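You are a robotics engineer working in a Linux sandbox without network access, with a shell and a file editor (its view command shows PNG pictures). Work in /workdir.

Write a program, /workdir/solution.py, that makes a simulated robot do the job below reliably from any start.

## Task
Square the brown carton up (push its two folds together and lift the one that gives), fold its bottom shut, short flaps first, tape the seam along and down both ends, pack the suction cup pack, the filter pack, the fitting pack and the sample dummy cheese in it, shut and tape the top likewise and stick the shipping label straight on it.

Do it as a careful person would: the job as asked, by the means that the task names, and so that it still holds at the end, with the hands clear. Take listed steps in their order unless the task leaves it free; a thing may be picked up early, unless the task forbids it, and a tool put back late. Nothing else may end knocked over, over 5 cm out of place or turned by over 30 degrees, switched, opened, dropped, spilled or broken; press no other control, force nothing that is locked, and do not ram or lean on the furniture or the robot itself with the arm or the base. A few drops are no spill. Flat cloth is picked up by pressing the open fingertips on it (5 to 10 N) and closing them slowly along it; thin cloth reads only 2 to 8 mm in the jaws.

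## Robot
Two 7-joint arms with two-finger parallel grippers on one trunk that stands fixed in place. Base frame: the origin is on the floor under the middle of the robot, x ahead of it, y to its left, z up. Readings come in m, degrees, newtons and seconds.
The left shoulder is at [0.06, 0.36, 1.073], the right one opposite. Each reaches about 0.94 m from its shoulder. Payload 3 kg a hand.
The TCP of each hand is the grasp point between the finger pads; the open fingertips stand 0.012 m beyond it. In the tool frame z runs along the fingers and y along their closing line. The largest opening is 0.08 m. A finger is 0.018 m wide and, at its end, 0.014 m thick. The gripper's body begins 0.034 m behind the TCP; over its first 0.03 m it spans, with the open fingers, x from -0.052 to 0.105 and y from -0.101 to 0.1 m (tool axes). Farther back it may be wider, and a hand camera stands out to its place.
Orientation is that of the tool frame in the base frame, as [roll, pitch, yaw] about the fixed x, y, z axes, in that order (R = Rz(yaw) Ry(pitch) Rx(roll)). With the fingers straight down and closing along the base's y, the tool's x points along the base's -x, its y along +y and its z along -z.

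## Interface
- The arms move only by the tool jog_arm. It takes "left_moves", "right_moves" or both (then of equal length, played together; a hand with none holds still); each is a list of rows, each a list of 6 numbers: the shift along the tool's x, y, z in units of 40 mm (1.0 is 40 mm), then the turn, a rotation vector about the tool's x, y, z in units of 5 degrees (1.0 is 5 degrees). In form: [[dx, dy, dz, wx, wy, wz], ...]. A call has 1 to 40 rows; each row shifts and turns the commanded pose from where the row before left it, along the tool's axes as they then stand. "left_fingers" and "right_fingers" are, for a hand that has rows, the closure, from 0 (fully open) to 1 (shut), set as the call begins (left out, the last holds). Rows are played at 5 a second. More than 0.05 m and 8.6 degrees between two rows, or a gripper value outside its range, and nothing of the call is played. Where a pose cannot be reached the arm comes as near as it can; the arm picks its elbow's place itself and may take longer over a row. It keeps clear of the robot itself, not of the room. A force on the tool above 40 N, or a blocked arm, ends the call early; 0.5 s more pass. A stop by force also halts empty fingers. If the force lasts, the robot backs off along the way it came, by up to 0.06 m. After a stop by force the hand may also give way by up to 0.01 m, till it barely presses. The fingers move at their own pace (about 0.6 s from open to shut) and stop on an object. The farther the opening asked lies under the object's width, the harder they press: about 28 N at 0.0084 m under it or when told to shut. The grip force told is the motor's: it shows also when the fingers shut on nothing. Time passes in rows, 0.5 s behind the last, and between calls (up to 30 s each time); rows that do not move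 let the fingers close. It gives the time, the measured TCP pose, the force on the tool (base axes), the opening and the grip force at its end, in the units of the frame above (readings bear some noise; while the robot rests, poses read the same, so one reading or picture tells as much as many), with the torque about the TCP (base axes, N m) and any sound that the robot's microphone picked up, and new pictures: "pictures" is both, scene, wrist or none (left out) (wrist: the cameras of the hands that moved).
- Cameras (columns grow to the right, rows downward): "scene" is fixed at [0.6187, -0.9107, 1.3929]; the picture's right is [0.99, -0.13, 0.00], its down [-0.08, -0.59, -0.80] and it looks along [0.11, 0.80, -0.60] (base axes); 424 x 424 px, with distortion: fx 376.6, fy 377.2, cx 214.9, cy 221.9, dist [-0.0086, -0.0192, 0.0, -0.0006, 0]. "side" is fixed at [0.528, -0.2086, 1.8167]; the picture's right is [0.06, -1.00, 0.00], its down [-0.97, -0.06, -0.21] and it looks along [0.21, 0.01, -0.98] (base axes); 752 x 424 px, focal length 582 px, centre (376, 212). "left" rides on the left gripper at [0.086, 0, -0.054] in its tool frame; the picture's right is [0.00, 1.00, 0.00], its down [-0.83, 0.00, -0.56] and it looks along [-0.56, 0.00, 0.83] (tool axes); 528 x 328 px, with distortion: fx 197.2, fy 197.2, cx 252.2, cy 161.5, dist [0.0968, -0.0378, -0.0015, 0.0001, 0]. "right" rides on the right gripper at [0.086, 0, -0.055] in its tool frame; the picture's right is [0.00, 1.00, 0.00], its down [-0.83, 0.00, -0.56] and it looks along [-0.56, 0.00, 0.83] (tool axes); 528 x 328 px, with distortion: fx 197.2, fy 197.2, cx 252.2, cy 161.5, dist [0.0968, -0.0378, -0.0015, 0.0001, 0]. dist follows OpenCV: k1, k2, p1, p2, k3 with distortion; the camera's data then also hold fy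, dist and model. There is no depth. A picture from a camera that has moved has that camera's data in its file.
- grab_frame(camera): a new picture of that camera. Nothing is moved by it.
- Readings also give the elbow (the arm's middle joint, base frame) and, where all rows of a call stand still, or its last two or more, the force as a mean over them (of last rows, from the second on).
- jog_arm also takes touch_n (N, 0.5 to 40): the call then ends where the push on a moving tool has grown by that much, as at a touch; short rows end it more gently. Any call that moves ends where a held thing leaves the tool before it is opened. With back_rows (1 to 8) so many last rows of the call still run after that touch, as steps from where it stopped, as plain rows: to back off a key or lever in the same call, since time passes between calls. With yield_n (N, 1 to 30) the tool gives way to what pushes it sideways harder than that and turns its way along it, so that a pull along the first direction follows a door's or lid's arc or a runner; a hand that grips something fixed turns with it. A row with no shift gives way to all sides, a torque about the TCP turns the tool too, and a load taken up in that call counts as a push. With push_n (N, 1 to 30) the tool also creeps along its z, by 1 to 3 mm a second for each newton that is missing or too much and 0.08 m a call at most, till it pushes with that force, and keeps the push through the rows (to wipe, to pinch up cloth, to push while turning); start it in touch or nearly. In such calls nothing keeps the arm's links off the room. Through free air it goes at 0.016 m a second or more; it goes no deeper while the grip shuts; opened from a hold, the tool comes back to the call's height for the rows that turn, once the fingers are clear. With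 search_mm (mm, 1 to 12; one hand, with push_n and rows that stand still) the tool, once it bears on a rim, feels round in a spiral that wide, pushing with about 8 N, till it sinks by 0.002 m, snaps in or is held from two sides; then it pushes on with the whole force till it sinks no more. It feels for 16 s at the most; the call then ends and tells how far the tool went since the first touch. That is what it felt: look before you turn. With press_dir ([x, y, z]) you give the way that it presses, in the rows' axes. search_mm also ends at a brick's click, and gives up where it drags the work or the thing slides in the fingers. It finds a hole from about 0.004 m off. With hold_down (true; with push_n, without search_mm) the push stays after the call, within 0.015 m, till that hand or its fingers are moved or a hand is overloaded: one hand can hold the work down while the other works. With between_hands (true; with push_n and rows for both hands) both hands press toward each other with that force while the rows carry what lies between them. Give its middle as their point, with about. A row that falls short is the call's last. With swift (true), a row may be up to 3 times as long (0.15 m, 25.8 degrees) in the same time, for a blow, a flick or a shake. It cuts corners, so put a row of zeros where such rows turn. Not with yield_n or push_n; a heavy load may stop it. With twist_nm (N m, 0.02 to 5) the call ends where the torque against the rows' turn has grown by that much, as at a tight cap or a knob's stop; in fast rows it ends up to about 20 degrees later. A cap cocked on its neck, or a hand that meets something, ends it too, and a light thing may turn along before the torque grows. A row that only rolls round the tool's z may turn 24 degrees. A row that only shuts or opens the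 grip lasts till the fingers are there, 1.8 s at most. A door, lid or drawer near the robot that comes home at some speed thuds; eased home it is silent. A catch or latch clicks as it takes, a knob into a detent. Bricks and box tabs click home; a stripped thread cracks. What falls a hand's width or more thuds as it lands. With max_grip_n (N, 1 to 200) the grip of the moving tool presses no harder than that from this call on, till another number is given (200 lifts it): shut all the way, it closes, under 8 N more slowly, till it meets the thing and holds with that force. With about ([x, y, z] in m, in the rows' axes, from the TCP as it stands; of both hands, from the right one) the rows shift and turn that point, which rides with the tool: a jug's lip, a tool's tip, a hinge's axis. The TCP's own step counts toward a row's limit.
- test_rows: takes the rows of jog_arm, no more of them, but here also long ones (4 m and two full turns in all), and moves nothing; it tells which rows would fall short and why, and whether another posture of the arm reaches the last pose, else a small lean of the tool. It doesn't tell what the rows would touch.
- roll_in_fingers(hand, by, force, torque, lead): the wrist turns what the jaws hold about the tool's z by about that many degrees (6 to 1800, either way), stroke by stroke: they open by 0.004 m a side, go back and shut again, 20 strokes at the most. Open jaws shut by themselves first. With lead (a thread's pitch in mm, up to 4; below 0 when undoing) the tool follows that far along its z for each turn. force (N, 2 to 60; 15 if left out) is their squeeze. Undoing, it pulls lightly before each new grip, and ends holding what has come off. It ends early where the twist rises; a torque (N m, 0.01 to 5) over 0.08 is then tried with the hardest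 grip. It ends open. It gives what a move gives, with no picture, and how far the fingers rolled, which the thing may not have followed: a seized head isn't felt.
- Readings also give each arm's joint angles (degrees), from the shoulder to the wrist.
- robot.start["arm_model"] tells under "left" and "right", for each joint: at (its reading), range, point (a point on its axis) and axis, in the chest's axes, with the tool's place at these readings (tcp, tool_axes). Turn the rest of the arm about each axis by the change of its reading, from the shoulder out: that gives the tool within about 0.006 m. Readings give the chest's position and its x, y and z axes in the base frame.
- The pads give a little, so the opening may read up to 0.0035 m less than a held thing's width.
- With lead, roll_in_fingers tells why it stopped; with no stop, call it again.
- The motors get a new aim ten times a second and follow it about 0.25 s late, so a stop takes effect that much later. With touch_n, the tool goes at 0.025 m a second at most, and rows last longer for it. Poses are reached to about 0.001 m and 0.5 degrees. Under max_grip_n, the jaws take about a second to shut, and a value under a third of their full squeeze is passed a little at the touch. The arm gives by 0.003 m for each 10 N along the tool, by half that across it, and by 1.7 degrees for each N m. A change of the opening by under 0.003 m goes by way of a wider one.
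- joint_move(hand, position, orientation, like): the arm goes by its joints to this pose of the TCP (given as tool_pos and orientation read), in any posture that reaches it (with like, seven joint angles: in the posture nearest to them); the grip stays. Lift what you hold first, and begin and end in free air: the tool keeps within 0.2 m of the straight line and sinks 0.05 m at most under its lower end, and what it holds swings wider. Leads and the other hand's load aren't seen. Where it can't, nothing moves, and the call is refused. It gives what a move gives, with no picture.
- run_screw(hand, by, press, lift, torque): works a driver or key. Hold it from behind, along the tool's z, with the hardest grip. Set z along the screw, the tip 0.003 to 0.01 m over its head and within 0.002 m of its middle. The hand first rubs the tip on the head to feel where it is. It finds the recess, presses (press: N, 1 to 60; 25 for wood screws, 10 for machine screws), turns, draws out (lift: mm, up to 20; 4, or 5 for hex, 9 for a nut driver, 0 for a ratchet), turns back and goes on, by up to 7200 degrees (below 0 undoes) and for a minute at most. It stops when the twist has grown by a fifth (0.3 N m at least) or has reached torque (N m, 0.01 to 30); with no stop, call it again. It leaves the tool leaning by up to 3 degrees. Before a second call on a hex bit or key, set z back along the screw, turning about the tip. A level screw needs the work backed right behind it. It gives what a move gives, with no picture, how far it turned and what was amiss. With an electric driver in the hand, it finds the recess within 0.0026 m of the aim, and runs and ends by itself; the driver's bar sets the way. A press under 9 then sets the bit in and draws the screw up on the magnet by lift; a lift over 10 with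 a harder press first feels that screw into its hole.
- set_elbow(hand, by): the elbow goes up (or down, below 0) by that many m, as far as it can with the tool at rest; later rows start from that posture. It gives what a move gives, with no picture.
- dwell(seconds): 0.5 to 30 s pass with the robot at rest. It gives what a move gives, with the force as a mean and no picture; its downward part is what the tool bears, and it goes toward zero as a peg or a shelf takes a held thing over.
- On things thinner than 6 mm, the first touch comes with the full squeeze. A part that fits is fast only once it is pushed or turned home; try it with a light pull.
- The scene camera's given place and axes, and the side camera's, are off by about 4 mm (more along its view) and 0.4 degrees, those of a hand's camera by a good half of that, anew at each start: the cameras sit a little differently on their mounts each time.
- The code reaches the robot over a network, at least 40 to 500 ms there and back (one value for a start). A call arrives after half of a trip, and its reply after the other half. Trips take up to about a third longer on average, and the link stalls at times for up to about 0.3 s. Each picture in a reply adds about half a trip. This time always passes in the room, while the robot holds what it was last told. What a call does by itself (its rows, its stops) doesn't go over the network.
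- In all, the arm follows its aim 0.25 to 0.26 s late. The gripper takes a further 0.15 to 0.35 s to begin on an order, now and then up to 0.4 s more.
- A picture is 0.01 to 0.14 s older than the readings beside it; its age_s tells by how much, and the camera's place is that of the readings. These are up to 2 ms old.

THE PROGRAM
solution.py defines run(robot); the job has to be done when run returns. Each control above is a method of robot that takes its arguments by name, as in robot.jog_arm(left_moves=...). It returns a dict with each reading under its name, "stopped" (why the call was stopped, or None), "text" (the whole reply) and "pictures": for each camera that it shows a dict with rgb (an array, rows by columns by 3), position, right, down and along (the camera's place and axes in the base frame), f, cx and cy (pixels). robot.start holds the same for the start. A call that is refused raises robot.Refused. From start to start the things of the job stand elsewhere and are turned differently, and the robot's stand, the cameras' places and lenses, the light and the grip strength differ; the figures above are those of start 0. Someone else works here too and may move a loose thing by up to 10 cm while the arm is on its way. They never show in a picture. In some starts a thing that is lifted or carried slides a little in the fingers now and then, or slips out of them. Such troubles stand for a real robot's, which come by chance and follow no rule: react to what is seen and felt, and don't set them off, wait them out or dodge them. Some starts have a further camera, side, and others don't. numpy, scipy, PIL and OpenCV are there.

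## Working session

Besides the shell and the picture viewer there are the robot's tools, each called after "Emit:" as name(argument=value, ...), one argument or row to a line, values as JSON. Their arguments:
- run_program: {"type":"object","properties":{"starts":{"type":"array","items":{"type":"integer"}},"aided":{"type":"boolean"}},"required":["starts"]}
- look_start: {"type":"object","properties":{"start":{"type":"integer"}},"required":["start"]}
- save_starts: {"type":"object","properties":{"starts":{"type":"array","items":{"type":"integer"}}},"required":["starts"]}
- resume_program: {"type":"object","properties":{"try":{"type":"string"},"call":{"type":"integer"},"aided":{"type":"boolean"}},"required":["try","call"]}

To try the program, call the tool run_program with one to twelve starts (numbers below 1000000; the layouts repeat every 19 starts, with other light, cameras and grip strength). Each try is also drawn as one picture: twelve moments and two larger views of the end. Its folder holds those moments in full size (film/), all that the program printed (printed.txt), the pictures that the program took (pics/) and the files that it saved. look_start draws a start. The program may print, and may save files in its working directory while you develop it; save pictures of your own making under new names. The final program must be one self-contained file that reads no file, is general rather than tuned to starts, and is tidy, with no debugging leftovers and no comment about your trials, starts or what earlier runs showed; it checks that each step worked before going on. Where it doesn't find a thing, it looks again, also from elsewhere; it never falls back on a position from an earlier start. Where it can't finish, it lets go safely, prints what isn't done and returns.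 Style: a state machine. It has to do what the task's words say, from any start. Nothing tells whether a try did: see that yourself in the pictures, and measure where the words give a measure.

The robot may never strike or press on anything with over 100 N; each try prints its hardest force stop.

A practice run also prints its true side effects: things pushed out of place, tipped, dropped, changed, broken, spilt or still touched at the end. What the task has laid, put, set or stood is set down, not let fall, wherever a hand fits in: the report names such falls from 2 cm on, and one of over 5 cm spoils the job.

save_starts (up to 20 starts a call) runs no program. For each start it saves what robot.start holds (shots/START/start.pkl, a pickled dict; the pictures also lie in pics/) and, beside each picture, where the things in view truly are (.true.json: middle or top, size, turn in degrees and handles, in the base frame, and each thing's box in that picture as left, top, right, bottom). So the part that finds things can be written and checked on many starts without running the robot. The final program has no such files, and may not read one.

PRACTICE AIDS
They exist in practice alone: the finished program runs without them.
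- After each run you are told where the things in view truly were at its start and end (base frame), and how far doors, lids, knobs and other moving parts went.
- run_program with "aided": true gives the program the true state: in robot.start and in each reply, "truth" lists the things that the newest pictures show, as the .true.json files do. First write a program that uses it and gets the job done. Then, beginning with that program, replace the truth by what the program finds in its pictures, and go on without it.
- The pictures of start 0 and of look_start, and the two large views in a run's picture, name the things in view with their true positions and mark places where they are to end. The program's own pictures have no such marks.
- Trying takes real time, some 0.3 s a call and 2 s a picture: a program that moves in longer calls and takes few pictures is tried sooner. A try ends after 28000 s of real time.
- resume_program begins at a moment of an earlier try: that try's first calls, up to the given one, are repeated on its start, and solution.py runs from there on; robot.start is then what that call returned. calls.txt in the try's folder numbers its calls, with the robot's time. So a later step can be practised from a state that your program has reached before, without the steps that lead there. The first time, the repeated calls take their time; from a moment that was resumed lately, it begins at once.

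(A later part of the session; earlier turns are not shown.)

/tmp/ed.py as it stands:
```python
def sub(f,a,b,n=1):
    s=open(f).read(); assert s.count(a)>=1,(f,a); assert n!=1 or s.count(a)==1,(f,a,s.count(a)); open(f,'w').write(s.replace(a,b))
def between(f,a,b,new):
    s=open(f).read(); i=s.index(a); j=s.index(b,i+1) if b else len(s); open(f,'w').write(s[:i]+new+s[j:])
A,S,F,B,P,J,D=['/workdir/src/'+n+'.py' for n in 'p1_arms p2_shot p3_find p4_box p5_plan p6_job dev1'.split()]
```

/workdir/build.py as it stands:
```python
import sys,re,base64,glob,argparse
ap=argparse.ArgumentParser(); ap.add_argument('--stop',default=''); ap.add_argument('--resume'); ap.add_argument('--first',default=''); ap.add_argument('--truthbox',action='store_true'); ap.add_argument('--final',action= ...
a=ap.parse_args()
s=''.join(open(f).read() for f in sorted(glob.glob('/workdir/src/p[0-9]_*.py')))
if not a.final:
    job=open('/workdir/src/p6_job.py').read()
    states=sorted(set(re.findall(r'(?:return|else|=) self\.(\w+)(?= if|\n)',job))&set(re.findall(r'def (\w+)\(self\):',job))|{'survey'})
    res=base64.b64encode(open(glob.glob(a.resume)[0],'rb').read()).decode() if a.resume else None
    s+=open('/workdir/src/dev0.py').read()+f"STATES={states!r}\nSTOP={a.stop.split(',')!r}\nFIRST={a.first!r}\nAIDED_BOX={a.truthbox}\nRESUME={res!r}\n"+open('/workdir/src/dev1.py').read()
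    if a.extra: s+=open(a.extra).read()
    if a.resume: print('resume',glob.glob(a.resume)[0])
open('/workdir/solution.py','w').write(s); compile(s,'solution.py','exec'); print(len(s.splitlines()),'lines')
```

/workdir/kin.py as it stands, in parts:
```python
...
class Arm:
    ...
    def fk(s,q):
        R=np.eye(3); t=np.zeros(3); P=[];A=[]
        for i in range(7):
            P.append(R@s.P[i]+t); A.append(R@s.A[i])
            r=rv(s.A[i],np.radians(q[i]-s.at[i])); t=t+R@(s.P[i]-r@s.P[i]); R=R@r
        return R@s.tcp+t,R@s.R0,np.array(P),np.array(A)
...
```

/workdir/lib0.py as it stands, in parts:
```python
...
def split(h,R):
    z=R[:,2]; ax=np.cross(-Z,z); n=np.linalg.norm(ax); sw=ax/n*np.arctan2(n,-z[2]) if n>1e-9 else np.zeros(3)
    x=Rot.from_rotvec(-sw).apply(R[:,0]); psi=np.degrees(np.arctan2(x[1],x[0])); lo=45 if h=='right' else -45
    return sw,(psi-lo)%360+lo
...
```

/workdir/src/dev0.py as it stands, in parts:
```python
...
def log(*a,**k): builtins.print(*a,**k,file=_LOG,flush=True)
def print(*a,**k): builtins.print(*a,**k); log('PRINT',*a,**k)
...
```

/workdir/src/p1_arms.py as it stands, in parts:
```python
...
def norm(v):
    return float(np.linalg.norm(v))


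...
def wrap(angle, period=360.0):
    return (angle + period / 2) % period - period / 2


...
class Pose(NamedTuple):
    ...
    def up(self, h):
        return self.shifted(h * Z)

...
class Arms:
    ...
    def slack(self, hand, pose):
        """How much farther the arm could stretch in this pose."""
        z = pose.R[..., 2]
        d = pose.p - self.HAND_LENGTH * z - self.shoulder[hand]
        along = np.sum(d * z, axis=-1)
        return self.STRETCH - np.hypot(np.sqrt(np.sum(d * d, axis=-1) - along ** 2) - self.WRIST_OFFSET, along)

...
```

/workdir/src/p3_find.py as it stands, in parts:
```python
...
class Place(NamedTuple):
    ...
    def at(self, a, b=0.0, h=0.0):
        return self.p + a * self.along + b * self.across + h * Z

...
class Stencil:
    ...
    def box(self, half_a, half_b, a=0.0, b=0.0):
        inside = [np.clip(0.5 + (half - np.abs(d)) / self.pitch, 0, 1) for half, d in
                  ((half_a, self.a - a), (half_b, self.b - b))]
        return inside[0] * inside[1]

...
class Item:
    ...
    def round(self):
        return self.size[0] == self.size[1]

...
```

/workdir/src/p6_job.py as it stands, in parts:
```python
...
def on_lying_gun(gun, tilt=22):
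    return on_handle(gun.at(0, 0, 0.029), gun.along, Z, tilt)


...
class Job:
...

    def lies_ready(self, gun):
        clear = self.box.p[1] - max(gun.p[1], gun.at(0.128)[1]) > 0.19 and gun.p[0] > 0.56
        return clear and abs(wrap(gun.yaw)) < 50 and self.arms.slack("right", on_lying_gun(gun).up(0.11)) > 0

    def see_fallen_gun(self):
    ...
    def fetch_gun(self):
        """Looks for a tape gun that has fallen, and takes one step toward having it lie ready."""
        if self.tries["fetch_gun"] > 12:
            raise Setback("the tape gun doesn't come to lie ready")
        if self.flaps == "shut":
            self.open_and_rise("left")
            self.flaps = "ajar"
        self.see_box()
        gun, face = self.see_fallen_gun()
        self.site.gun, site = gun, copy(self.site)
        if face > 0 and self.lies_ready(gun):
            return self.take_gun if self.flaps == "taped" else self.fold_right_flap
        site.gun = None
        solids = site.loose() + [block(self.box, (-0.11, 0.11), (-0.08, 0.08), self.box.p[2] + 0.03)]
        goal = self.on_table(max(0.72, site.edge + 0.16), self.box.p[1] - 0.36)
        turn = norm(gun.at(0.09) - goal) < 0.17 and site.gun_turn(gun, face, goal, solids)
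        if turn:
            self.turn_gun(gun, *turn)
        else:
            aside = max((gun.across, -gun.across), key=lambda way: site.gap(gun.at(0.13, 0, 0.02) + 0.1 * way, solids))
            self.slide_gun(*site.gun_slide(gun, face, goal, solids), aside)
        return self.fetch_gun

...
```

```bash
cd /workdir; cat src/p1_arms.py; cat src/dev0.py src/dev1.py
```

```text
"""Squares up a flat carton, shuts and tapes its bottom, packs it, shuts and tapes its top and labels it.

The job is a state machine (class Job). Lengths are in metres, angles in degrees, forces in newtons,
and all places are in the base frame.
"""
import re
from collections import Counter
from copy import copy
from functools import partial
from itertools import product
from typing import NamedTuple

import cv2
import numpy as np
from scipy.optimize import least_squares
from scipy.spatial.transform import Rotation

X, Y, Z = np.eye(3)
HANDS = ("left", "right")
SIDE = {"left": 1, "right": -1}
OTHER = {"left": "right", "right": "left"}
OPENING = 0.08
TIP = 0.012
LIFT = 0.06
LABEL_ASIDE = -0.03


class Setback(Exception):
    """A step did not work out."""


# ---------------------------------------------------------------- geometry

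def sin(angle):
    return np.sin(np.radians(angle))


def cos(angle):
    return np.cos(np.radians(angle))


def norm(v):
    return float(np.linalg.norm(v))


def unit(v):
    return np.asarray(v, float) / norm(v)


def rot(axis, angle):
    return Rotation.from_rotvec(unit(axis) * np.radians(angle)).as_matrix()


def heading(angle):
    return np.array([cos(angle), sin(angle), 0.0])


def azimuth(v):
    return np.degrees(np.arctan2(v[..., 1], v[..., 0]))


def wrap(angle, period=360.0):
    return (angle + period / 2) % period - period / 2


def at_height(p, z):
    return np.array([p[0], p[1], z], float)


def frame(z, x_hint):
    """Tool axes with the fingers along z and the camera's side (x) as near to x_hint as can be."""
    z = unit(z)
    x = unit(x_hint - z * (x_hint @ z))
    return np.column_stack([x, np.cross(z, x), z])


class Pose(NamedTuple):
    """A TCP's place and its tool axes (as columns), or a stack of them."""
    p: np.ndarray
    R: np.ndarray

    def shifted(self, d):
        return Pose(self.p + d, self.R)

    def up(self, h):
        return self.shifted(h * Z)

    def at_height(self, z):
        return Pose(at_height(self.p, z), self.R)

    def turned(self, R, about):
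        return Pose(about + R @ (self.p - about), R @ self.R)

    @property
    def tip(self):
        return self.p + TIP * self.R[:, 2]


def stack(poses):
    return Pose(np.array([pose.p for pose in poses]), np.array([pose.R for pose in poses]))


def pointing(tip, way, dip):
    """Fingertips at tip, pointing along the level direction way and dipped, the camera behind or below."""
    z = way * cos(dip) - Z * sin(dip)
    return Pose(tip - TIP * z, frame(z, -way * sin(dip) - Z * cos(dip)))


# ---------------------------------------------------------------- arms

class Arms:
    """Moves the two arms along lists of poses and keeps their newest readings."""

    STRETCH, WRIST_OFFSET, HAND_LENGTH = 0.712, 0.088, 0.21
    ROLL_RANGE = (-209.0, 119.0)

    def __init__(self, robot):
        self.robot = robot
        self.reply = robot.start
        self.heard = []
        chest = np.array(robot.start["chest position"])
        self.shoulder = {h: chest + np.array([0.06, 0.36 * SIDE[h], 0.0]) for h in HANDS}
        self.aim = {h: self.pose(h) for h in HANDS}

    def pose(self, hand):
        R = Rotation.from_euler("xyz", self.reply[hand + "_orientation"], degrees=True).as_matrix()
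        return Pose(np.array(self.reply[hand + "_tool_pos"], float), R)

    def force(self, hand):
        return np.array(self.reply[hand + "_contact_force"], float)

    def width(self, hand):
        return self.reply[hand + "_grip_width"]

    def joints(self, hand):
        return np.array(self.reply[hand + "_joint angles"], float)

    def slack(self, hand, pose):
        """How much farther the arm could stretch in this pose."""
        z = pose.R[..., 2]
        d = pose.p - self.HAND_LENGTH * z - self.shoulder[hand]
        along = np.sum(d * z, axis=-1)
        return self.STRETCH - np.hypot(np.sqrt(np.sum(d * d, axis=-1) - along ** 2) - self.WRIST_OFFSET, along)

    def within_reach(self, hand, pose):
        """The pose, drawn in toward the shoulder if the arm would fall short of it."""
        while self.slack(hand, pose) < 0.006:
            pose = pose.shifted(0.003 * unit(self.shoulder[hand] + 0.2 * pose.R[:, 2] - pose.p))
        return pose

    def _roll(self, hand, pose):
        """About the angle that the arm's last joint takes."""
        x, z = pose.R[..., 0], pose.R[..., 2]
        spin = azimuth(x + z * x[..., 2:] / (1 - z[..., 2:]))
        middle = np.mean(self.ROLL_RANGE)
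        return middle + wrap(SIDE[hand] * (spin - 180 - azimuth(pose.p - self.shoulder[hand])) - middle)

    def roll_margin(self, hand, pose):
        roll = self._roll(hand, pose)
        return np.minimum(roll - self.ROLL_RANGE[0], self.ROLL_RANGE[1] - roll)

    @staticmethod
    def _lean(pose):
        """The rotation vector that takes fingers from straight down to this pose's direction."""
        axis = np.cross(-Z, pose.R[:, 2])
        return unit(axis) * np.arctan2(norm(axis), -pose.R[2, 2]) if norm(axis) > 1e-9 else np.zeros(3)

    def between(self, hand, a, b, f):
        """A pose part of the way from a to b, turning the way round that the wrist allows."""
        p = a.p + (b.p - a.p) * f
        turn = Rotation.from_matrix(a.R.T @ b.R)
        if turn.magnitude() < 0.6:
            return Pose(p, a.R @ Rotation.from_rotvec(turn.as_rotvec() * f).as_matrix())
        roll = (1 - f) * self._roll(hand, a) + f * self._roll(hand, b)
        spin = SIDE[hand] * roll + 180 + azimuth(p - self.shoulder[hand])
        lean = Rotation.from_rotvec((1 - f) * self._lean(a) + f * self._lean(b)).as_matrix()
        return Pose(p, lean @ frame(-Z, heading(spin)))

    def _rows_needed(self, hand, a, b, step, turn):
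        axes = [self.between(hand, a, b, f).R for f in np.linspace(0, 1, 9)]
        angle = 8 * max(np.degrees(Rotation.from_matrix(r.T @ s).magnitude()) for r, s in zip(axes, axes[1:]))
        return max(1, int(np.ceil(max(norm(b.p - a.p) / step, angle / turn) - 0.02)))

    @staticmethod
    def _rows(start, poses):
        rows = []
        for a, b in zip([start] + poses, poses):
            turn = np.degrees(Rotation.from_matrix(a.R.T @ b.R).as_rotvec())
            rows.append([float(v) for v in (*(a.R.T @ (b.p - a.p) / 0.04), *(turn / 5))])
        return rows

    def _take(self, reply):
        self.reply = reply
        for line in reply["text"].splitlines():
            if line.startswith("heard:"):
                self.heard += [sound.strip() for sound in line[6:].split(",")]

    def move(self, left=None, right=None, step=0.035, turn=7.5, lf=None, rf=None, spare=3, **options):
        """Moves through the given poses, both hands in step. True if a touch that was asked for ended it."""
        ways = {h: [w] if isinstance(w, Pose) else list(w) for h, w in zip(HANDS, (left, right)) if w is not None}
        paths = {h: [self.aim[h]] for h in ways}
        for i in range(max(len(w) for w in ways.values())):
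            legs = {h: (paths[h][-1], w[min(i, len(w) - 1)]) for h, w in ways.items()}
            count = max(self._rows_needed(h, *leg, step, turn) for h, leg in legs.items())
            for h, leg in legs.items():
                paths[h] += [self.between(h, *leg, j / count) for j in range(1, count + 1)]
        for hand, closure in zip(HANDS, (lf, rf)):
            if closure is not None:
                options[hand + "_fingers"] = float(closure)
        for first in range(1, len(next(iter(paths.values()))), 40):
            part = {h: path[first:first + 40] for h, path in paths.items()}
            rows = {h + "_moves": self._rows(self.aim[h], poses) for h, poses in part.items()}
            self._take(self.robot.jog_arm(**rows, **options))
            stopped, short = self.reply["stopped"], "out of reach" in self.reply["text"]
            for h, poses in part.items():
                adrift = stopped or short or "push_n" in options or norm(self.force(h)) < 2
                self.aim[h] = self.pose(h) if adrift else poses[-1]
            if stopped and "touch_n" in options and "as was asked" in stopped:
                return True
            if stopped:
                raise Setback(stopped)
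            if short:
                rest = {h: path[first + self._nearly_reached(spare):] for h, path in paths.items()}
                return all(rest.values()) and self.move(**rest, step=step, turn=turn, spare=spare - 1, **options)
        return False

    def _nearly_reached(self, spare):
        """The number of the row that fell short, if it did so by so little that the move can go on."""
        misses = re.findall(r"row (\d+):.*?short by ([\d.]+) m and ([\d.]+) deg", self.reply["text"])
        if not spare or not misses or any(float(shift) > 0.008 or float(turn) > 4 for _, shift, turn in misses):
            raise Setback("a pose was out of reach")
        return max(int(row) for row, _, _ in misses)

    def go(self, hand, way, closure=None, **options):
        return self.move(**{hand: way, hand[0] + "f": closure}, **options)

    def true_up(self, *hands):
        """Lets the next move start from the measured pose, which takes out what the arm was off by."""
        for hand in hands:
            self.aim[hand] = self.pose(hand)

    def grip(self, hand, closure, **options):
        self.go(hand, [self.aim[hand]] * 4, closure, **options)
        return self.width(hand)

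    def press(self, hand, force, rows=8, toward=-Z, to=None, **options):
        """Presses with this force, standing still or moving on to the given poses."""
        way = [float(v) for v in self.aim[hand].R.T @ toward]
        self.go(hand, to or [self.aim[hand]] * rows, push_n=force, press_dir=way, **options)

    def wound(self, hand):
        q = self.joints(hand)
        return q[1] < 0 or abs(q[0]) > 55 or abs(q[2]) > 40 or abs(q[4]) > 100

    def swing_to(self, hand, pose):
        """Goes to a pose by the joints, into the posture with the elbow up and nothing wound."""
        first = -SIDE[hand] * azimuth(pose.p - self.shoulder[hand])
        like = [float(first), 25.0, 0.0, 95.0, 0.0, 55.0, float(self._roll(hand, pose))]
        orientation = Rotation.from_matrix(pose.R).as_euler("xyz", degrees=True)
        self._take(self.robot.joint_move(hand=hand, position=[float(v) for v in pose.p],
                                         orientation=[float(v) for v in orientation], like=like))
        self.aim[hand] = self.pose(hand)
        if self.reply["stopped"]:
            raise Setback(self.reply["stopped"])

    def wait(self, seconds):
        self._take(self.robot.dwell(seconds=seconds))


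# ======== dev shim
import builtins, pickle, base64, time as _time, traceback
_LOG=open('log.txt','w')
np.set_printoptions(precision=4, suppress=True, linewidth=200)
def log(*a,**k): builtins.print(*a,**k,file=_LOG,flush=True)
def print(*a,**k): builtins.print(*a,**k); log('PRINT',*a,**k)
TRUTH={}
class Spy:
    def __init__(s,r):
        s.r=r; s.start=r.start; s.Refused=r.Refused; s.n=0; s.fresh={}; s.note(r.start); s.pic=0
    def note(s,o):
        t=o.get('truth')
        if t:
            s.fresh={x['name']:x for x in (t['things'] if isinstance(t,dict) else t)}; TRUTH.update(s.fresh)
    def __getattr__(s,name):
        f=getattr(s.r,name)
        def call(**k):
            s.n+=1
            try: o=f(**k)
            except s.r.Refused as e:
                log('#',s.n+BASE,name,'REFUSED',e); raise
            s.note(o)
            if name=='grab_frame':
                p=dict(o['pictures'][k['camera']]); p['truth']=s.fresh if o.get('truth') else {}
                p['rgb']=cv2.imencode('.png',np.ascontiguousarray(p['rgb']))[1]
                p['caller']=[f.name for f in traceback.extract_stack()[-6:-1]]
                h=k['camera']
                if h in HANDS and getattr(s,'job',None):
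                    p['tool']=tuple(s.job.arms.pose(h)); p['extra']={'box':s.job.box and tuple(s.job.box),'state':s.state}
                    if h in s.job.mount: p['mount']=s.job.mount[h]; p['wood']=s.job.wood[h]
                pickle.dump(p,open('shot_%03d_%s.pkl'%(s.n+BASE,k['camera']),'wb'))
                log('#',s.n+BASE,'look',k['camera'],p['caller'][-3:-1]); return o
            if 'time' not in o: return o
            hs=[h for h in HANDS if h+'_moves' in k or k.get('hand')==h] or HANDS
            who=[f for f in traceback.extract_stack()[:-1] if f.name not in ('move','go','grip','press','swing_to','call')][-1]
            out=f"# {s.n+BASE} {who.name}:{who.lineno} t={o['time']:.0f}"
            for h in hs:
                out+=' %s[%.3f %.3f %.3f] F[%.1f %.1f %.1f] w%.4f g%.0f q[%s]'%(h[0].upper(),*o[h+'_tool_pos'],*o[h+'_contact_force'],o[h+'_grip_width'],o[h+'_grasp_force'],' '.join('%.0f'%q for q in o[h+'_joint angles']))
            for l in o['text'].split('\n'):
                if l.startswith('heard') or 'out of reach' in l: out+=' >>'+l[:200]
            if o['stopped']: out+=' STOP '+('touch' if 'as was asked' in o['stopped'] else o['stopped'][:150])
            log(out); return o
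        return call
BASE=0
def angles(arms,cam='scene'):
    arms.robot.fresh={}; arms.robot.grab_frame(camera=cam); new=arms.robot.fresh; c=new.get('brown carton',{})
    log('    truth',c.get('centre'),c.get('yaw'),c.get('tilt'),*sorted(''.join(w[0] for w in k.split()[2:4])+'='+str(round(v['now'])) for k,v in new.items() if 'now' in v))

# ======== dev harness
import zlib
_orig_find=Pattern.find
def _logged_find(self,shots,centre,half,yaws=None):
    r=_orig_find(self,shots,centre,half,yaws)
    name={id(i.pattern):i.name for i in ITEMS}.get(id(self)) or {id(FLAT_CARTON):'brown carton',id(LABEL):'shipping label',id(STUCK_LABEL):'shipping label',id(LABEL_END):'label end'}.get(id(self))
    if name:
        t=TRUTH.get(name)
        if r is None: log('    find',name,'NONE')
        elif t:
            c=np.array(t['centre'])+(.075*heading(t['yaw']) if name=='brown carton' else 0)
            log('    find %s at %.3f %.3f yaw %.0f score %.2f err %.1f %.1f mm %.1f deg'%(name,*r.p[:2],r.yaw,r.score,*(1e3*(r.p-c)[:2]),wrap(r.yaw-t['yaw'],90)))
        else: log('    find %s at %.3f %.3f yaw %.0f score %.2f'%(name,*r.p[:2],r.yaw,r.score))
    return r
Pattern.find=_logged_find
def _wrap_tumbled(c):
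    f=c.find_tumbled
    def g(self,*a):
        r=f(self,*a); t=TRUTH.get(self.name,{}); log('    tumbled',self.name,r and (r[0].p,round(r[0].yaw),round(r[0].score,2),r[1]),'| true',t.get('centre'),t.get('yaw'),t.get('tilt')); return r
    c.find_tumbled=g
_wrap_tumbled(Pack); _wrap_tumbled(Cheese)
_orig_gun=find_gun
def find_gun(shots,centre,half):
    r=_orig_gun(shots,centre,half); t=TRUTH.get('blue tape gun')
    log('    find gun',r and (r.p,round(r.yaw,1),round(r.score,2)),t and (t.get('handles'),t['yaw'])); return r
_orig_fallen=find_fallen_gun
def find_fallen_gun(*a):
    r=_orig_fallen(*a); t=SPY[0].fresh.get('blue tape gun')
    log('    fallen gun',r and (r[0].p[:2],round(wrap(r[0].yaw)),r[1]),t and (t.get('handles'),t['yaw'],t['tilt'])); return r
_orig_roller=find_roller
def find_roller(*a):
    r=_orig_roller(*a); t=SPY[0].fresh.get('blue tape gun'); log('    roller',r,'tilt',SPY[0].job.gun_tilt,t and t.get('tilt')); return r
def true_box(T,rim):
    f,b=T['brown carton'],T['brown carton back wall']; F,B=np.array(f['centre']),np.array(b['centre'])
    yaw=wrap(f['yaw'],180); d=(B-F)*np.sign(B[1]-F[1]); c=(F+B)/2
    if 'brown carton left wall' in T: skew=(T['brown carton left wall']['now']-90)*(1 if rim>.88 else -1)
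    else: skew=azimuth(d)-90-yaw
    return Place(at_height(c,rim),float(yaw+0)),float(skew)
def flapstr(new):
    c=new.get('brown carton',{})
    return ' '.join([str(c.get('centre')),'yaw',str(c.get('yaw')),'tilt',str(c.get('tilt'))]+sorted(''.join(w[0] for w in k.split()[2:4])+'='+str(round(v['now'])) for k,v in new.items() if 'now' in v))
_real_box=globals().get('find_box')
SPY=[None]
def find_box(shot,box,*a,**k):
    spy=SPY[0]; T=dict(spy.fresh)
    if AIDED_BOX and not('brown carton' in T and 'brown carton back wall' in T):
        spy.grab_frame(camera='scene'); T.update(spy.fresh)
    ok='brown carton' in T and 'brown carton back wall' in T
    t=true_box(T,box.p[2]) if ok else None
    if ok: log('    truebox %s yaw %.1f skew %.1f |'%(t[0].p,t[0].yaw,t[1]),flapstr(T))
    if AIDED_BOX: return t
    r=_real_box(shot,box,*a,**k); log('    box %s yaw %.1f skew %.1f score %.2f'%(r[0].p,r[0].yaw,r[1],r[0].score),*a[1:]); return r
DEBUG_ANGLES=True
_cover=tape_contrast
def tape_contrast(*a):
    r=_cover(*a); log('    tape cover',np.round(r if len(r)>2 else _cover(*a[:2],a[2]+[(a[2][0][0],-.046)]),2)); return r
_place=Job.roller_place
def _logged_place(self):
    r=_place(self); log('    rollerplace %.4f %.4f'%r); return r
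Job.roller_place=_logged_place
_wait=Arms.wait
def _logged_wait(self,seconds):
    _wait(self,seconds)
    if TRUTH and DEBUG_ANGLES: angles(self)
Arms.wait=_logged_wait
def enc(x):
    if isinstance(x,Item): return ('#item',ITEMS.index(x))
    if isinstance(x,tuple) and hasattr(x,'_fields'): return ('#nt',type(x).__name__,[enc(v) for v in x])
    if isinstance(x,Site): return ('#site',{k:enc(v) for k,v in x.__dict__.items() if k not in('arms','grid')})
    if isinstance(x,Counter): return ('#cnt',dict(x))
    if isinstance(x,dict): return ('#dict',[(enc(k),enc(v)) for k,v in x.items()])
    if isinstance(x,list): return [enc(v) for v in x]
    if isinstance(x,np.ndarray) and x.size>1000: return x.astype(np.float16)
    return x
def dec(x,job):
    if isinstance(x,tuple) and x and isinstance(x[0],str) and x[0].startswith('#'):
        if x[0]=='#item': return ITEMS[x[1]]
        if x[0]=='#nt': return globals()[x[1]](*[dec(v,job) for v in x[2]])
        if x[0]=='#cnt': return Counter(x[1])
        if x[0]=='#dict': return {dec(k,job):dec(v,job) for k,v in x[1]}
        s=Site.__new__(Site); s.__dict__={k:dec(v,job) for k,v in x[1].items()}; s.arms=job.arms; s.grid=level_grid((*s.MIDDLE,s.table),s.HALF,s.PITCH); return s
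    if isinstance(x,list): return [dec(v,job) for v in x]
    if isinstance(x,np.ndarray) and x.dtype==np.float16: return x.astype(np.float32)
    return x
def run(robot):
    global BASE
    spy=SPY[0]=Spy(robot); names=[n for n in STATES]
    def wrapstate(n):
        f=getattr(Job,n)
        def g(self):
            call=spy.n+BASE
            key=n+('_top' if self.upright else '')
            spy.job=self; spy.state=key
            log('STATE',key,'call',call,'t=%.0f'%self.arms.reply['time'],_time.strftime('%H:%M:%S',_time.gmtime()))
            d={k:enc(v) for k,v in self.__dict__.items() if k not in('robot','arms','survey')}
            open('state_%03d_%s.pkl'%(call,key),'wb').write(zlib.compress(pickle.dumps((n,call,d,enc(self.arms.aim)))))
            if key in STOP: return None
            try: return f(self)
            except (Setback,spy.Refused): raise
            except Exception: log('BUG',traceback.format_exc()); raise
        g.__name__=n; setattr(Job,n,g)
    for n in names: wrapstate(n)
    if RESUME:
        n,BASE,d,aim=pickle.loads(zlib.decompress(base64.b64decode(RESUME)))
        job=Job.__new__(Job); job.robot=spy
        if 'chest position' not in spy.start: spy.start['chest position']=[0,0,1.073]
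        fresh=Job(spy); job.__dict__.update(fresh.__dict__); job.__dict__.update({k:dec(v,job) for k,v in d.items()}); job.arms.aim=dec(aim,job)
        job.survey=getattr(job,FIRST or n)
    else: job=Job(spy)
    try: job.run()
    except Exception: log(traceback.format_exc()); raise
    log('END t=%.0f calls %d'%(job.arms.reply['time'],spy.n+BASE))
```

```bash
cd /workdir; python3 - <<'E'
exec(open('/tmp/ed.py').read())
sub(J,'''    def lies_ready(self, gun):
        clear = self.box.p[1] - max(gun.p[1], gun.at(0.128)[1]) > 0.19 and gun.p[0] > 0.56
        return clear and abs(wrap(gun.yaw)) < 50 and self.arms.slack("right", on_lying_gun(gun).up(0.11)) > 0
''','''    def lies_ready(self, gun, spare=0.0):
        room = min(self.box.p[1] - max(gun.p[1], gun.at(0.128)[1]) - 0.19, gun.p[0] - 0.56,
                   self.arms.slack("right", on_lying_gun(gun).up(0.11)))
        return room > spare and abs(wrap(gun.yaw)) < 50 - 400 * spare
''')
sub(J,"if face > 0 and self.lies_ready(gun):","if face > 0 and self.lies_ready(gun, spare=0.012):")
E
python3 build.py; grep -n -B12 -A25 "upper arm" runs/057_start91/log.txt | cut -c1-260 | head -70; cat kin.py | head -60
```

```text
2314 lines
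89-# 64 travel:1257 t=207 R[0.699 -0.210 1.094] F[-0.1 0.4 0.3] w0.0797 g0 q[12 30 1 70 3 94 12]
90-# 65 look right ['see_box', 'look_from']
91-    truebox [ 0.6925 -0.21    0.9118] yaw 0.0 skew 1.3 | [0.694, -0.287, 0.864] yaw 0.0 tilt 90 bb=0 bt=0 bw=89 fb=0 ft=0 lb=-2 lw=91 rb=-1 rw=91
92-    box [ 0.6946 -0.2094  0.9118] yaw 0.8 skew 0.4 score 0.57 up 0.03
93-STATE spread_flaps call 65 t=207 04:54:03
94-# 66 travel:1257 t=213 L[0.680 -0.152 1.009] F[0.0 0.7 -0.4] w0.0484 g0 q[21 44 22 72 12 48 -61] R[0.679 -0.265 1.009] F[-0.4 0.2 0.4] w0.0475 g0 q[-11 18 14 107 30 59 -106]
95-# 67 reach_in:1281 t=215 L[0.679 -0.155 0.973] F[0.0 -1.4 -0.8] w0.0484 g0 q[21 46 22 74 12 45 -63] R[0.681 -0.264 0.973] F[-0.3 0.1 0.1] w0.0475 g0 q[-11 21 14 108 31 55 -107]
96-# 68 spread_flaps:1627 t=219 L[0.679 -0.076 0.910] F[0.1 0.8 4.9] w0.0484 g0 q[28 47 8 74 -2 57 -54] R[0.682 -0.343 0.910] F[1.3 1.1 5.4] w0.0475 g0 q[-4 24 4 111 5 45 -94]
97-# 69 spread_flaps:1631 t=221 L[0.679 -0.077 0.985] F[0.4 0.4 0.4] w0.0484 g0 q[28 42 9 70 -2 66 -54] R[0.681 -0.344 0.986] F[0.3 0.4 -0.2] w0.0479 g0 q[-4 18 5 108 5 54 -93]
98-STATE fold_short_flaps call 69 t=221 04:54:19
99-# 70 travel:1257 t=225 L[0.663 0.181 1.083] F[0.2 -0.8 0.3] w0.0484 g0 q[20 24 -6 82 6 88 13] R[0.665 -0.600 1.083] F[0.5 0.3 -0.4] w0.0479 g0 q[-10 29 -14 76 1 90 -23]
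100-# 71 travel:1257 t=229 L[0.539 -0.212 0.967] F[0.3 0.0 -0.1] w0.0561 g0 q[64 33 -11 96 -55 38 98]
101:# 72 travel:1257 t=234 R[0.820 -0.207 1.018] F[-1.1 0.5 -0.7] w0.0557 g0 q[2 52 18 48 -14 82 16] STOP stopped in row 12 (right hand): the arm was blocked (upper arm on the other arm); the commanded pose is now the measured one
102:PRINT fold_short_flaps: stopped in row 12 (right hand): the arm was blocked (upper arm on the other arm); the commanded pose is now the measured one
103-# 73 open_and_rise:1239 t=236 R[0.820 -0.206 1.018] F[-0.1 0.2 0.3] w0.0756 g0 q[2 52 18 48 -14 82 16]
104-# 74 open_and_rise:1241 t=238 R[0.803 -0.210 1.068] F[-0.7 -0.5 0.5] w0.0756 g0 q[2 46 19 51 -13 85 16]
105-# 75 travel:1257 t=241 R[0.664 -0.602 1.081] F[0.2 0.5 -0.4] w0.0756 g0 q[-27 29 10 75 -9 91 -17]
106-# 76 open_and_rise:1239 t=243 L[0.539 -0.211 0.965] F[-0.9 -0.8 0.6] w0.0764 g0 q[64 33 -11 96 -55 38 98]
107-# 77 open_and_rise:1241 t=245 L[0.511 -0.211 1.007] F[0.5 0.7 -0.1] w0.0764 g0 q[66 27 -10 99 -54 41 96]
108-# 78 travel:1257 t=249 L[0.663 0.178 1.085] F[-0.5 0.4 -1.0] w0.0764 g0 q[22 24 -9 81 7 90 13]
109-STATE see_again call 78 t=249 04:54:41
110-# 79 travel:1257 t=252 R[0.697 -0.207 1.093] F[-0.4 0.2 -0.2] w0.0794 g0 q[-2 31 21 71 -6 94 18]
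111-# 80 look right ['see_box', 'look_from']
112-    truebox [ 0.6915 -0.211   0.9118] yaw 1.0 skew -0.7 | [0.692, -0.288, 0.864] yaw 1.0 tilt 90 bb=-55 bt=0 bw=91 fb=-56 ft=2 lb=-1 lw=89 rb=-1 rw=89
113-    box [ 0.6926 -0.211   0.9118] yaw 1.1 skew 0.4 score 0.63 spread 0.018
114-STATE fold_short_flaps call 80 t=252 04:54:46
115-# 81 travel:1257 t=256 R[0.664 -0.599 1.084] F[1.1 0.3 -0.7] w0.0794 g0 q[-28 28 11 75 -10 91 -17]
116-# 82 travel:1257 t=260 L[0.539 -0.214 0.961] F[-0.7 -0.5 0.7] w0.0564 g0 q[67 34 -14 95 -53 37 97]
117-# 83 travel:1257 t=264 R[0.820 -0.212 0.999] F[0.7 0.5 -0.9] w0.0556 g0 q[2 51 18 53 -14 78 16]
118-# 84 reach_in:1281 t=267 L[0.559 -0.212 0.964] F[0.9 -0.1 0.2] w0.0564 g0 q[65 36 -14 93 -52 37 95] R[0.820 -0.207 0.966] F[-0.5 0.1 -0.1] w0.0556 g0 q[2 52 18 57 -14 73 16]
119-# 85 fold_short_flaps:1646 t=271 L[0.616 -0.213 0.930] F[2.0 -0.6 6.6] w0.0563 g0 q[60 45 -14 83 -49 34 91] R[0.760 -0.210 0.928] F[-1.5 1.0 4.6] w0.0556 g0 q[-2 40 18 84 -13 59 18]
120-# 86 fold_short_flaps:1647 t=273 L[0.614 -0.213 0.913] F[2.2 -0.2 4.3] w0.0567 g1 q[60 47 -14 82 -50 33 93] R[0.763 -0.210 0.913] F[-5.6 -1.0 5.3] w0.0556 g0 q[-2 41 18 83 -14 58 18]
121-# 87 wait:267 t=276 L[0.614 -0.213 0.912] F[2.2 -1.1 3.4] w0.0563 g0 q[60 47 -14 83 -50 33 93] R[0.763 -0.209 0.912] F[-6.0 0.3 4.3] w0.0556 g0 q[-1 41 18 83 -14 58 18]
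122-# 88 look scene ['fold_short_flaps', '_logged_wait']
123-    truth [0.693, -0.288, 0.864] 2.0 90 bb=-55 bw=91 fb=-56 lb=111 lt=0 lw=89 rb=111 rt=0 rw=89
124-# 89 fold_short_flaps:1651 t=278 L[0.614 -0.213 0.940] F[-0.2 0.6 0.7] w0.0564 g0 q[60 44 -14 83 -49 34 90] R[0.763 -0.211 0.945] F[-0.1 0.2 -0.3] w0.0556 g0 q[-3 39 20 82 -14 61 18]
125-# 90 fold_short_flaps:1652 t=281 R[0.820 -0.208 0.997] F[0.4 0.2 0.3] w0.0556 g0 q[2 51 18 54 -14 77 16]
126-# 91 travel:1257 t=284 R[0.662 -0.601 1.082] F[-0.3 0.3 -0.2] w0.0556 g0 q[-29 28 12 76 -10 91 -16]
127-# 92 fold_short_flaps:1654 t=287 L[0.536 -0.212 0.963] F[1.1 -0.5 0.4] w0.0564 g0 q[67 34 -15 96 -53 37 98]
import numpy as np
from scipy.spatial.transform import Rotation as Rot
np.set_printoptions(precision=3, suppress=True, linewidth=160)
X,Y,Z=np.eye(3)
DOWN=np.diag([-1.,1,-1])
def rot(axis, deg):
    a=np.array(axis,float); return Rot.from_rotvec(a/np.linalg.norm(a)*np.radians(deg)).as_matrix()
def zaxis(z,xhint):
    z=np.array(z,float); z/=np.linalg.norm(z); x=np.array(xhint,float); x=x-z*(x@z); x/=np.linalg.norm(x)
    return np.array([x,np.cross(z,x),z]).T
import pickle
M=pickle.load(open('/workdir/shots/0/start.pkl','rb'))['arm_model']
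def rv(a,t):
    K=np.array([[0,-a[2],a[1]],[a[2],0,-a[0]],[-a[1],a[0],0]]); return np.eye(3)+np.sin(t)*K+(1-np.cos(t))*K@K
class Arm:
    def __init__(s,h):
        m=M[h]; s.at=np.array(m['at']); s.lim=np.array(m['range']); s.P=np.array(m['point'])+[0,0,1.073]
        s.A=np.array(m['axis']); s.A/=np.linalg.norm(s.A,axis=1)[:,None]; s.tcp=np.array(m['tcp'])+[0,0,1.073]; s.R0=Rot.from_matrix(np.array(m['tool_axes']).T).as_matrix()
    def fk(s,q):
        R=np.eye(3); t=np.zeros(3); P=[];A=[]
        for i in range(7):
            P.append(R@s.P[i]+t); A.append(R@s.A[i])
            r=rv(s.A[i],np.radians(q[i]-s.at[i])); t=t+R@(s.P[i]-r@s.P[i]); R=R@r
        return R@s.tcp+t,R@s.R0,np.array(P),np.array(A)
    def ik(s,p,R,q,it=60,center=0.3):
        q=np.array(q,float); mid=s.lim.mean(1); half=(s.lim[:,1]-s.lim[:,0])/2
        for k in range(it):
            pp,RR,P,A=s.fk(q)
            e=np.r_[p-pp,0.3*Rot.from_matrix(R@RR.T).as_rotvec()]
            J=np.r_[np.cross(A,pp-P).T,0.3*A.T]
            Ji=J.T@np.linalg.inv(J@J.T+1e-4*np.eye(6))
            g=-center*((q-mid)/half)**5*(k<it-8)
            d=Ji@e+(np.eye(7)-np.linalg.pinv(J)@J)@g
            d*=min(1,0.2/max(1e-9,abs(d).max()))
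            q=np.clip(q+np.degrees(d),s.lim[:,0],s.lim[:,1])
        pp,RR,P,A=s.fk(q)
        return q,np.linalg.norm(p-pp)+0.3*Rot.from_matrix(R@RR.T).magnitude()
    def margin(s,q): return np.minimum(q-s.lim[:,0],s.lim[:,1]-q)
    def follow(s,poses,q=None,n=6,show=True):
        q=s.at.copy() if q is None else q; out=[]
        for p,R in poses:
            p0,R0,_,_=s.fk(q); w=Rot.from_matrix(R0.T@R).as_rotvec(); worst=0; mm=999
            for j in range(1,n+1):
                q,e=s.ik(p0+(np.array(p)-p0)*j/n,R0@Rot.from_rotvec(w*j/n).as_matrix(),q,it=22); worst=max(worst,e); mm=min(mm,s.margin(q).min())
            out.append((q,worst,mm))
            if show: print('  ',np.array(p),'q',np.round(q).astype(int),'err %.3f'%worst,'margin %.0f'%mm,'j',s.margin(q).argmin()+1,'elbow',np.round(s.fk(q)[2][3],2))
        return out
L,Rr=Arm('left'),Arm('right')
```

```bash
cd /workdir; cat > /tmp/cl.py <<'E'
import re,glob,sys,os
sys.path.insert(0,'/workdir')
from kin import *
from collections import defaultdict
def segd(a,b,c,d):
    t=np.linspace(0,1,15)[:,None]; P=a+(b-a)*t; Q=c+(d-c)*t
    return np.linalg.norm(P[:,None]-Q[None],axis=2).min()
def links(arm,q):
    p,R,P,A=arm.fk(q)
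    sh=P[1]; el=P[3]; wr=P[5]; fl=p-0.21*R[:,2]
    return {'up':(sh,el),'fore':(el,wr),'wr':(wr,fl),'hand':(fl,p-0.09*R[:,2])}
res=defaultdict(list)
for f in sorted(glob.glob('/workdir/runs/%s_start*/log.txt'%os.environ.get('R','05[5-7]'))):
    q={}; st=None; best={}
    for l in open(f):
        if l.startswith('STATE'): st=l.split()[1]
        for h,qq in re.findall(r' ([LR])\[[^\]]*\] F\[[^\]]*\] w\S+ g\S+ q\[([^\]]*)\]',l): q[h]=np.array(qq.split(),float)
        if l.startswith('#') and len(q)==2 and ' q[' in l:
            a,b=links(L,q['L']),links(Rr,q['R'])
            d,k=min((segd(*a[i],*b[j]),(i,j)) for i in a for j in b if not(i in('hand',) and j in ('hand',)))
            key=(st,l.split()[2].split(':')[0],k)
            if key not in best or d<best[key][0]: best[key]=(d,f.split('/')[-2],l.split()[1],q['L'],q['R'],'other arm' in l)
            if 'other arm' in l: print('HIT',f,d,k,{(i,j):round(segd(*a[i],*b[j]),3) for i in a for j in b})
    for k,v in best.items(): res[k].append(v)
for k,v in sorted(res.items(),key=lambda kv:min(x[0] for x in kv[1]))[:22]:
    v.sort(key=lambda x:x[0]); print(k,len(v),'min %.3f med %.3f'%(v[0][0],v[len(v)//2][0]),v[0][1:3],v[0][3],v[0][4])
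E
python3 - < /tmp/cl.py; grep -l "other arm" runs/*/log.txt
```

```text
HIT /workdir/runs/056_start101/log.txt 0.1648874521228004 ('hand', 'fore') {('up', 'up'): np.float64(0.573), ('up', 'fore'): np.float64(0.578), ('up', 'wr'): np.float64(0.643), ('up', 'hand'): np.float64(0.68), ('fore', 'up'): np.float64(0.406), ('fore', 'fore'): np.float64(0.248), ('fore', 'wr'): np.float64(0.258), ('fore', 'hand'): np.float64(0.291), ('wr', 'up'): np.float64(0.38), ('wr', 'fore'): np.float64(0.165), ('wr', 'wr'): np.float64(0.172), ('wr', 'hand'): np.float64(0.21), ('hand', 'up'): np.float64(0.38), ('hand', 'fore'): np.float64(0.165), ('hand', 'wr'): np.float64(0.168), ('hand', 'hand'): np.float64(0.177)}
HIT /workdir/runs/056_start98/log.txt 0.12109423774083664 ('hand', 'fore') {('up', 'up'): np.float64(0.501), ('up', 'fore'): np.float64(0.518), ('up', 'wr'): np.float64(0.61), ('up', 'hand'): np.float64(0.653), ('fore', 'up'): np.float64(0.305), ('fore', 'fore'): np.float64(0.203), ('fore', 'wr'): np.float64(0.261), ('fore', 'hand'): np.float64(0.306), ('wr', 'up'): np.float64(0.264), ('wr', 'fore'): np.float64(0.121), ('wr', 'wr'): np.float64(0.198), ('wr', 'hand'): np.float64(0.259), ('hand', 'up'): np.float64(0.264), ('hand', 'fore'): np.float64(0.121), ('hand', 'wr'): np.float64(0.197), ('hand', 'hand'): np.float64(0.206)}
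HIT /workdir/runs/056_start98/log.txt 0.12038107681124648 ('hand', 'fore') {('up', 'up'): np.float64(0.501), ('up', 'fore'): np.float64(0.518), ('up', 'wr'): np.float64(0.61), ('up', 'hand'): np.float64(0.653), ('fore', 'up'): np.float64(0.305), ('fore', 'fore'): np.float64(0.203), ('fore', 'wr'): np.float64(0.261), ('fore', 'hand'): np.float64(0.306), ('wr', 'up'): np.float64(0.263), ('wr', 'fore'): np.float64(0.12), ('wr', 'wr'): np.float64(0.199), ('wr', 'hand'): np.float64(0.26), ('hand', 'up'): np.float64(0.263), ('hand', 'fore'): np.float64(0.12), ('hand', 'wr'): np.float64(0.196), ('hand', 'hand'): np.float64(0.205)}
HIT /workdir/runs/056_start98/log.txt 0.12947209576840546 ('hand', 'fore') {('up', 'up'): np.float64(0.498), ('up', 'fore'): np.float64(0.515), ('up', 'wr'): np.float64(0.608), ('up', 'hand'): np.float64(0.65), ('fore', 'up'): np.float64(0.309), ('fore', 'fore'): np.float64(0.208), ('fore', 'wr'): np.float64(0.265), ('fore', 'hand'): np.float64(0.305), ('wr', 'up'): np.float64(0.269), ('wr', 'fore'): np.float64(0.129), ('wr', 'wr'): np.float64(0.202), ('wr', 'hand'): np.float64(0.258), ('hand', 'up'): np.float64(0.269), ('hand', 'fore'): np.float64(0.129), ('hand', 'wr'): np.float64(0.202), ('hand', 'hand'): np.float64(0.21)}
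HIT /workdir/runs/056_start98/log.txt 0.12947209576840546 ('hand', 'fore') {('up', 'up'): np.float64(0.498), ('up', 'fore'): np.float64(0.515), ('up', 'wr'): np.float64(0.608), ('up', 'hand'): np.float64(0.65), ('fore', 'up'): np.float64(0.309), ('fore', 'fore'): np.float64(0.208), ('fore', 'wr'): np.float64(0.265), ('fore', 'hand'): np.float64(0.305), ('wr', 'up'): np.float64(0.269), ('wr', 'fore'): np.float64(0.129), ('wr', 'wr'): np.float64(0.202), ('wr', 'hand'): np.float64(0.258), ('hand', 'up'): np.float64(0.269), ('hand', 'fore'): np.float64(0.129), ('hand', 'wr'): np.float64(0.202), ('hand', 'hand'): np.float64(0.21)}
HIT /workdir/runs/056_start98/log.txt 0.12947209576840546 ('hand', 'fore') {('up', 'up'): np.float64(0.498), ('up', 'fore'): np.float64(0.515), ('up', 'wr'): np.float64(0.608), ('up', 'hand'): np.float64(0.65), ('fore', 'up'): np.float64(0.309), ('fore', 'fore'): np.float64(0.208), ('fore', 'wr'): np.float64(0.265), ('fore', 'hand'): np.float64(0.305), ('wr', 'up'): np.float64(0.269), ('wr', 'fore'): np.float64(0.129), ('wr', 'wr'): np.float64(0.202), ('wr', 'hand'): np.float64(0.258), ('hand', 'up'): np.float64(0.269), ('hand', 'fore'): np.float64(0.129), ('hand', 'wr'): np.float64(0.202), ('hand', 'hand'): np.float64(0.21)}
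HIT /workdir/runs/057_start91/log.txt 0.13911788751800594 ('hand', 'fore') {('up', 'up'): np.float64(0.51), ('up', 'fore'): np.float64(0.515), ('up', 'wr'): np.float64(0.686), ('up', 'hand'): np.float64(0.745), ('fore', 'up'): np.float64(0.22), ('fore', 'fore'): np.float64(0.206), ('fore', 'wr'): np.float64(0.376), ('fore', 'hand'): np.float64(0.435), ('wr', 'up'): np.float64(0.147), ('wr', 'fore'): np.float64(0.139), ('wr', 'wr'): np.float64(0.37), ('wr', 'hand'): np.float64(0.433), ('hand', 'up'): np.float64(0.147), ('hand', 'fore'): np.float64(0.139), ('hand', 'wr'): np.float64(0.335), ('hand', 'hand'): np.float64(0.36)}
('hold_flaps', 'hold_flaps', ('hand', 'fore')) 36 min 0.120 med 0.176 ('056_start98', '223') [ 67.  42. -19.  74. -11.  43.  51.] [-22.  30.  41.  84. -33.  81. -55.]
('fold_short_flaps', 'reach_in', ('hand', 'fore')) 36 min 0.121 med 0.132 ('056_start97', '57') [ 88.  43. -43.  96. -23.  27.  79.] [ 7. 51.  9. 57. -7. 73. 14.]
('hold_flaps', 'travel', ('hand', 'fore')) 2 min 0.121 med 0.581 ('056_start98', '222') [ 67.  42. -19.  74. -11.  44.  51.] [-22.  30.  41.  84. -33.  81. -55.]
('fold_short_flaps', 'fold_short_flaps', ('hand', 'fore')) 36 min 0.129 med 0.141 ('055_start101', '90') [ 59.  48. -10.  76. -50.  38.  90.] [11. 34. -2. 92.  1. 55.  9.]
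('hold_flaps', 'open_and_rise', ('hand', 'fore')) 2 min 0.129 med 0.212 ('056_start98', '224') [ 67.  43. -19.  74. -11.  44.  51.] [-22.  30.  41.  84. -33.  81. -55.]
('fold_short_flaps', 'travel', ('hand', 'fore')) 36 min 0.134 med 0.141 ('057_start91', '83') [ 67.  34. -14.  95. -53.  37.  97.] [  2.  51.  18.  53. -14.  78.  16.]
('fold_short_flaps', 'wait', ('hand', 'fore')) 36 min 0.138 med 0.149 ('056_start99', '70') [ 69.  48. -27.  84. -38.  28.  87.] [  1.  41.  14.  84. -11.  57.  18.]
('fold_short_flaps', 'open_and_rise', ('hand', 'fore')) 1 min 0.139 med 0.139 ('057_start91', '73') [ 64.  33. -11.  96. -55.  38.  98.] [  2.  52.  18.  48. -14.  82.  16.]
('press_label_top', 'press_label', ('hand', 'fore')) 11 min 0.145 med 0.150 ('055_start97', '382') [ 58.  58. -13.  68. -46.  35.  -1.] [ -10.   51.   28.   77.  -20.   72. -161.]
('fold_short_flaps_top', 'fold_short_flaps', ('hand', 'fore')) 11 min 0.147 med 0.161 ('055_start94', '241') [ 38.  54.  15.  77. -79.  42. 103.] [ 9. 46.  4. 84. -4. 50. 14.]
('fold_short_flaps_top', 'wait', ('hand', 'fore')) 11 min 0.147 med 0.164 ('055_start94', '242') [ 38.  54.  15.  77. -79.  42. 103.] [ 9. 46.  4. 84. -4. 50. 14.]
('fold_short_flaps_top', 'reach_in', ('hand', 'fore')) 11 min 0.152 med 0.163 ('055_start96', '306') [ 46.  42.   9.  90. -74.  41. 107.] [ 8. 54.  6. 62. -5. 64. 13.]
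('true_up', 'reach_in', ('hand', 'fore')) 36 min 0.156 med 0.175 ('055_start95', '76') [  8.  54.  53.  75. -68.  62.  72.] [   4.   32.    4.   88.   -3.   58. -172.]
('true_up', 'true_up', ('hand', 'fore')) 36 min 0.157 med 0.175 ('055_start95', '77') [  8.  54.  53.  75. -67.  62.  72.] [   4.   32.    4.   87.   -3.   58. -172.]
('true_up', 'travel', ('hand', 'fore')) 36 min 0.157 med 0.173 ('056_start95', '75') [ 45.  38.  -4.  77. -18.  48.  52.] [   4.   30.    4.   84.   -2.   64. -173.]
('true_up', 'open_and_rise', ('hand', 'fore')) 1 min 0.166 med 0.166 ('056_start101', '63') [ 40.  40.   8.  70. -26.  56.  56.] [ -25.   30.   36.   92.  -19.   63. -164.]
('lay_label_top', 'travel', ('hand', 'fore')) 11 min 0.167 med 0.171 ('055_start94', '336') [ 55.  57. -10.  69. -51.  35.   0.] [  -6.   55.   27.   60.  -19.   85. -162.]
('fold_short_flaps_top', 'travel', ('hand', 'fore')) 11 min 0.170 med 0.183 ('055_start96', '305') [ 47.  41.   9.  92. -74.  42. 110.] [ 8. 52.  6. 61. -5. 68. 13.]
('aim_gun', 'aim_gun', ('hand', 'fore')) 36 min 0.174 med 0.199 ('055_start91', '104') [ 60.  45. -14.  80. -22.  38.  68.] [-11.  56.  28.  46.  29.  78.  84.]
('true_up', 'wait', ('hand', 'fore')) 36 min 0.179 med 0.198 ('057_start95', '91') [ 51.  23.   1. 106. -30.  40.  73.] [   3.   35.    6.   83.   -4.   61. -170.]
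('aim_gun', 'roller_touch', ('hand', 'fore')) 29 min 0.180 med 0.205 ('057_start101', '127') [ 92.  73. -67.  70.  47.  50.  37.] [-10.  47.   9.  63.  62.  85.  66.]
('take_gun', 'open_and_rise', ('hand', 'fore')) 4 min 0.181 med 0.326 ('057_start91', '273') [ 65.  37. -11.  91. -31.  46.  91.] [-21.   3.  14. 138. -12.  30.  19.]
runs/033_start2/log.txt
runs/037_start2/log.txt
runs/039_start2/log.txt
runs/041_start2/log.txt
runs/044_start2/log.txt
runs/046_start23/log.txt
runs/049_start25/log.txt
runs/049_start29/log.txt
runs/049_start30/log.txt
runs/049_start38/log.txt
runs/051_start44/log.txt
runs/052_start61/log.txt
runs/052_start74/log.txt
runs/052_start76/log.txt
runs/053_start79/log.txt
runs/053_start82/log.txt
runs/054_start74/log.txt
runs/054_start79/log.txt
runs/054_start82/log.txt
runs/056_start101/log.txt
runs/056_start98/log.txt
runs/057_start91/log.txt
```

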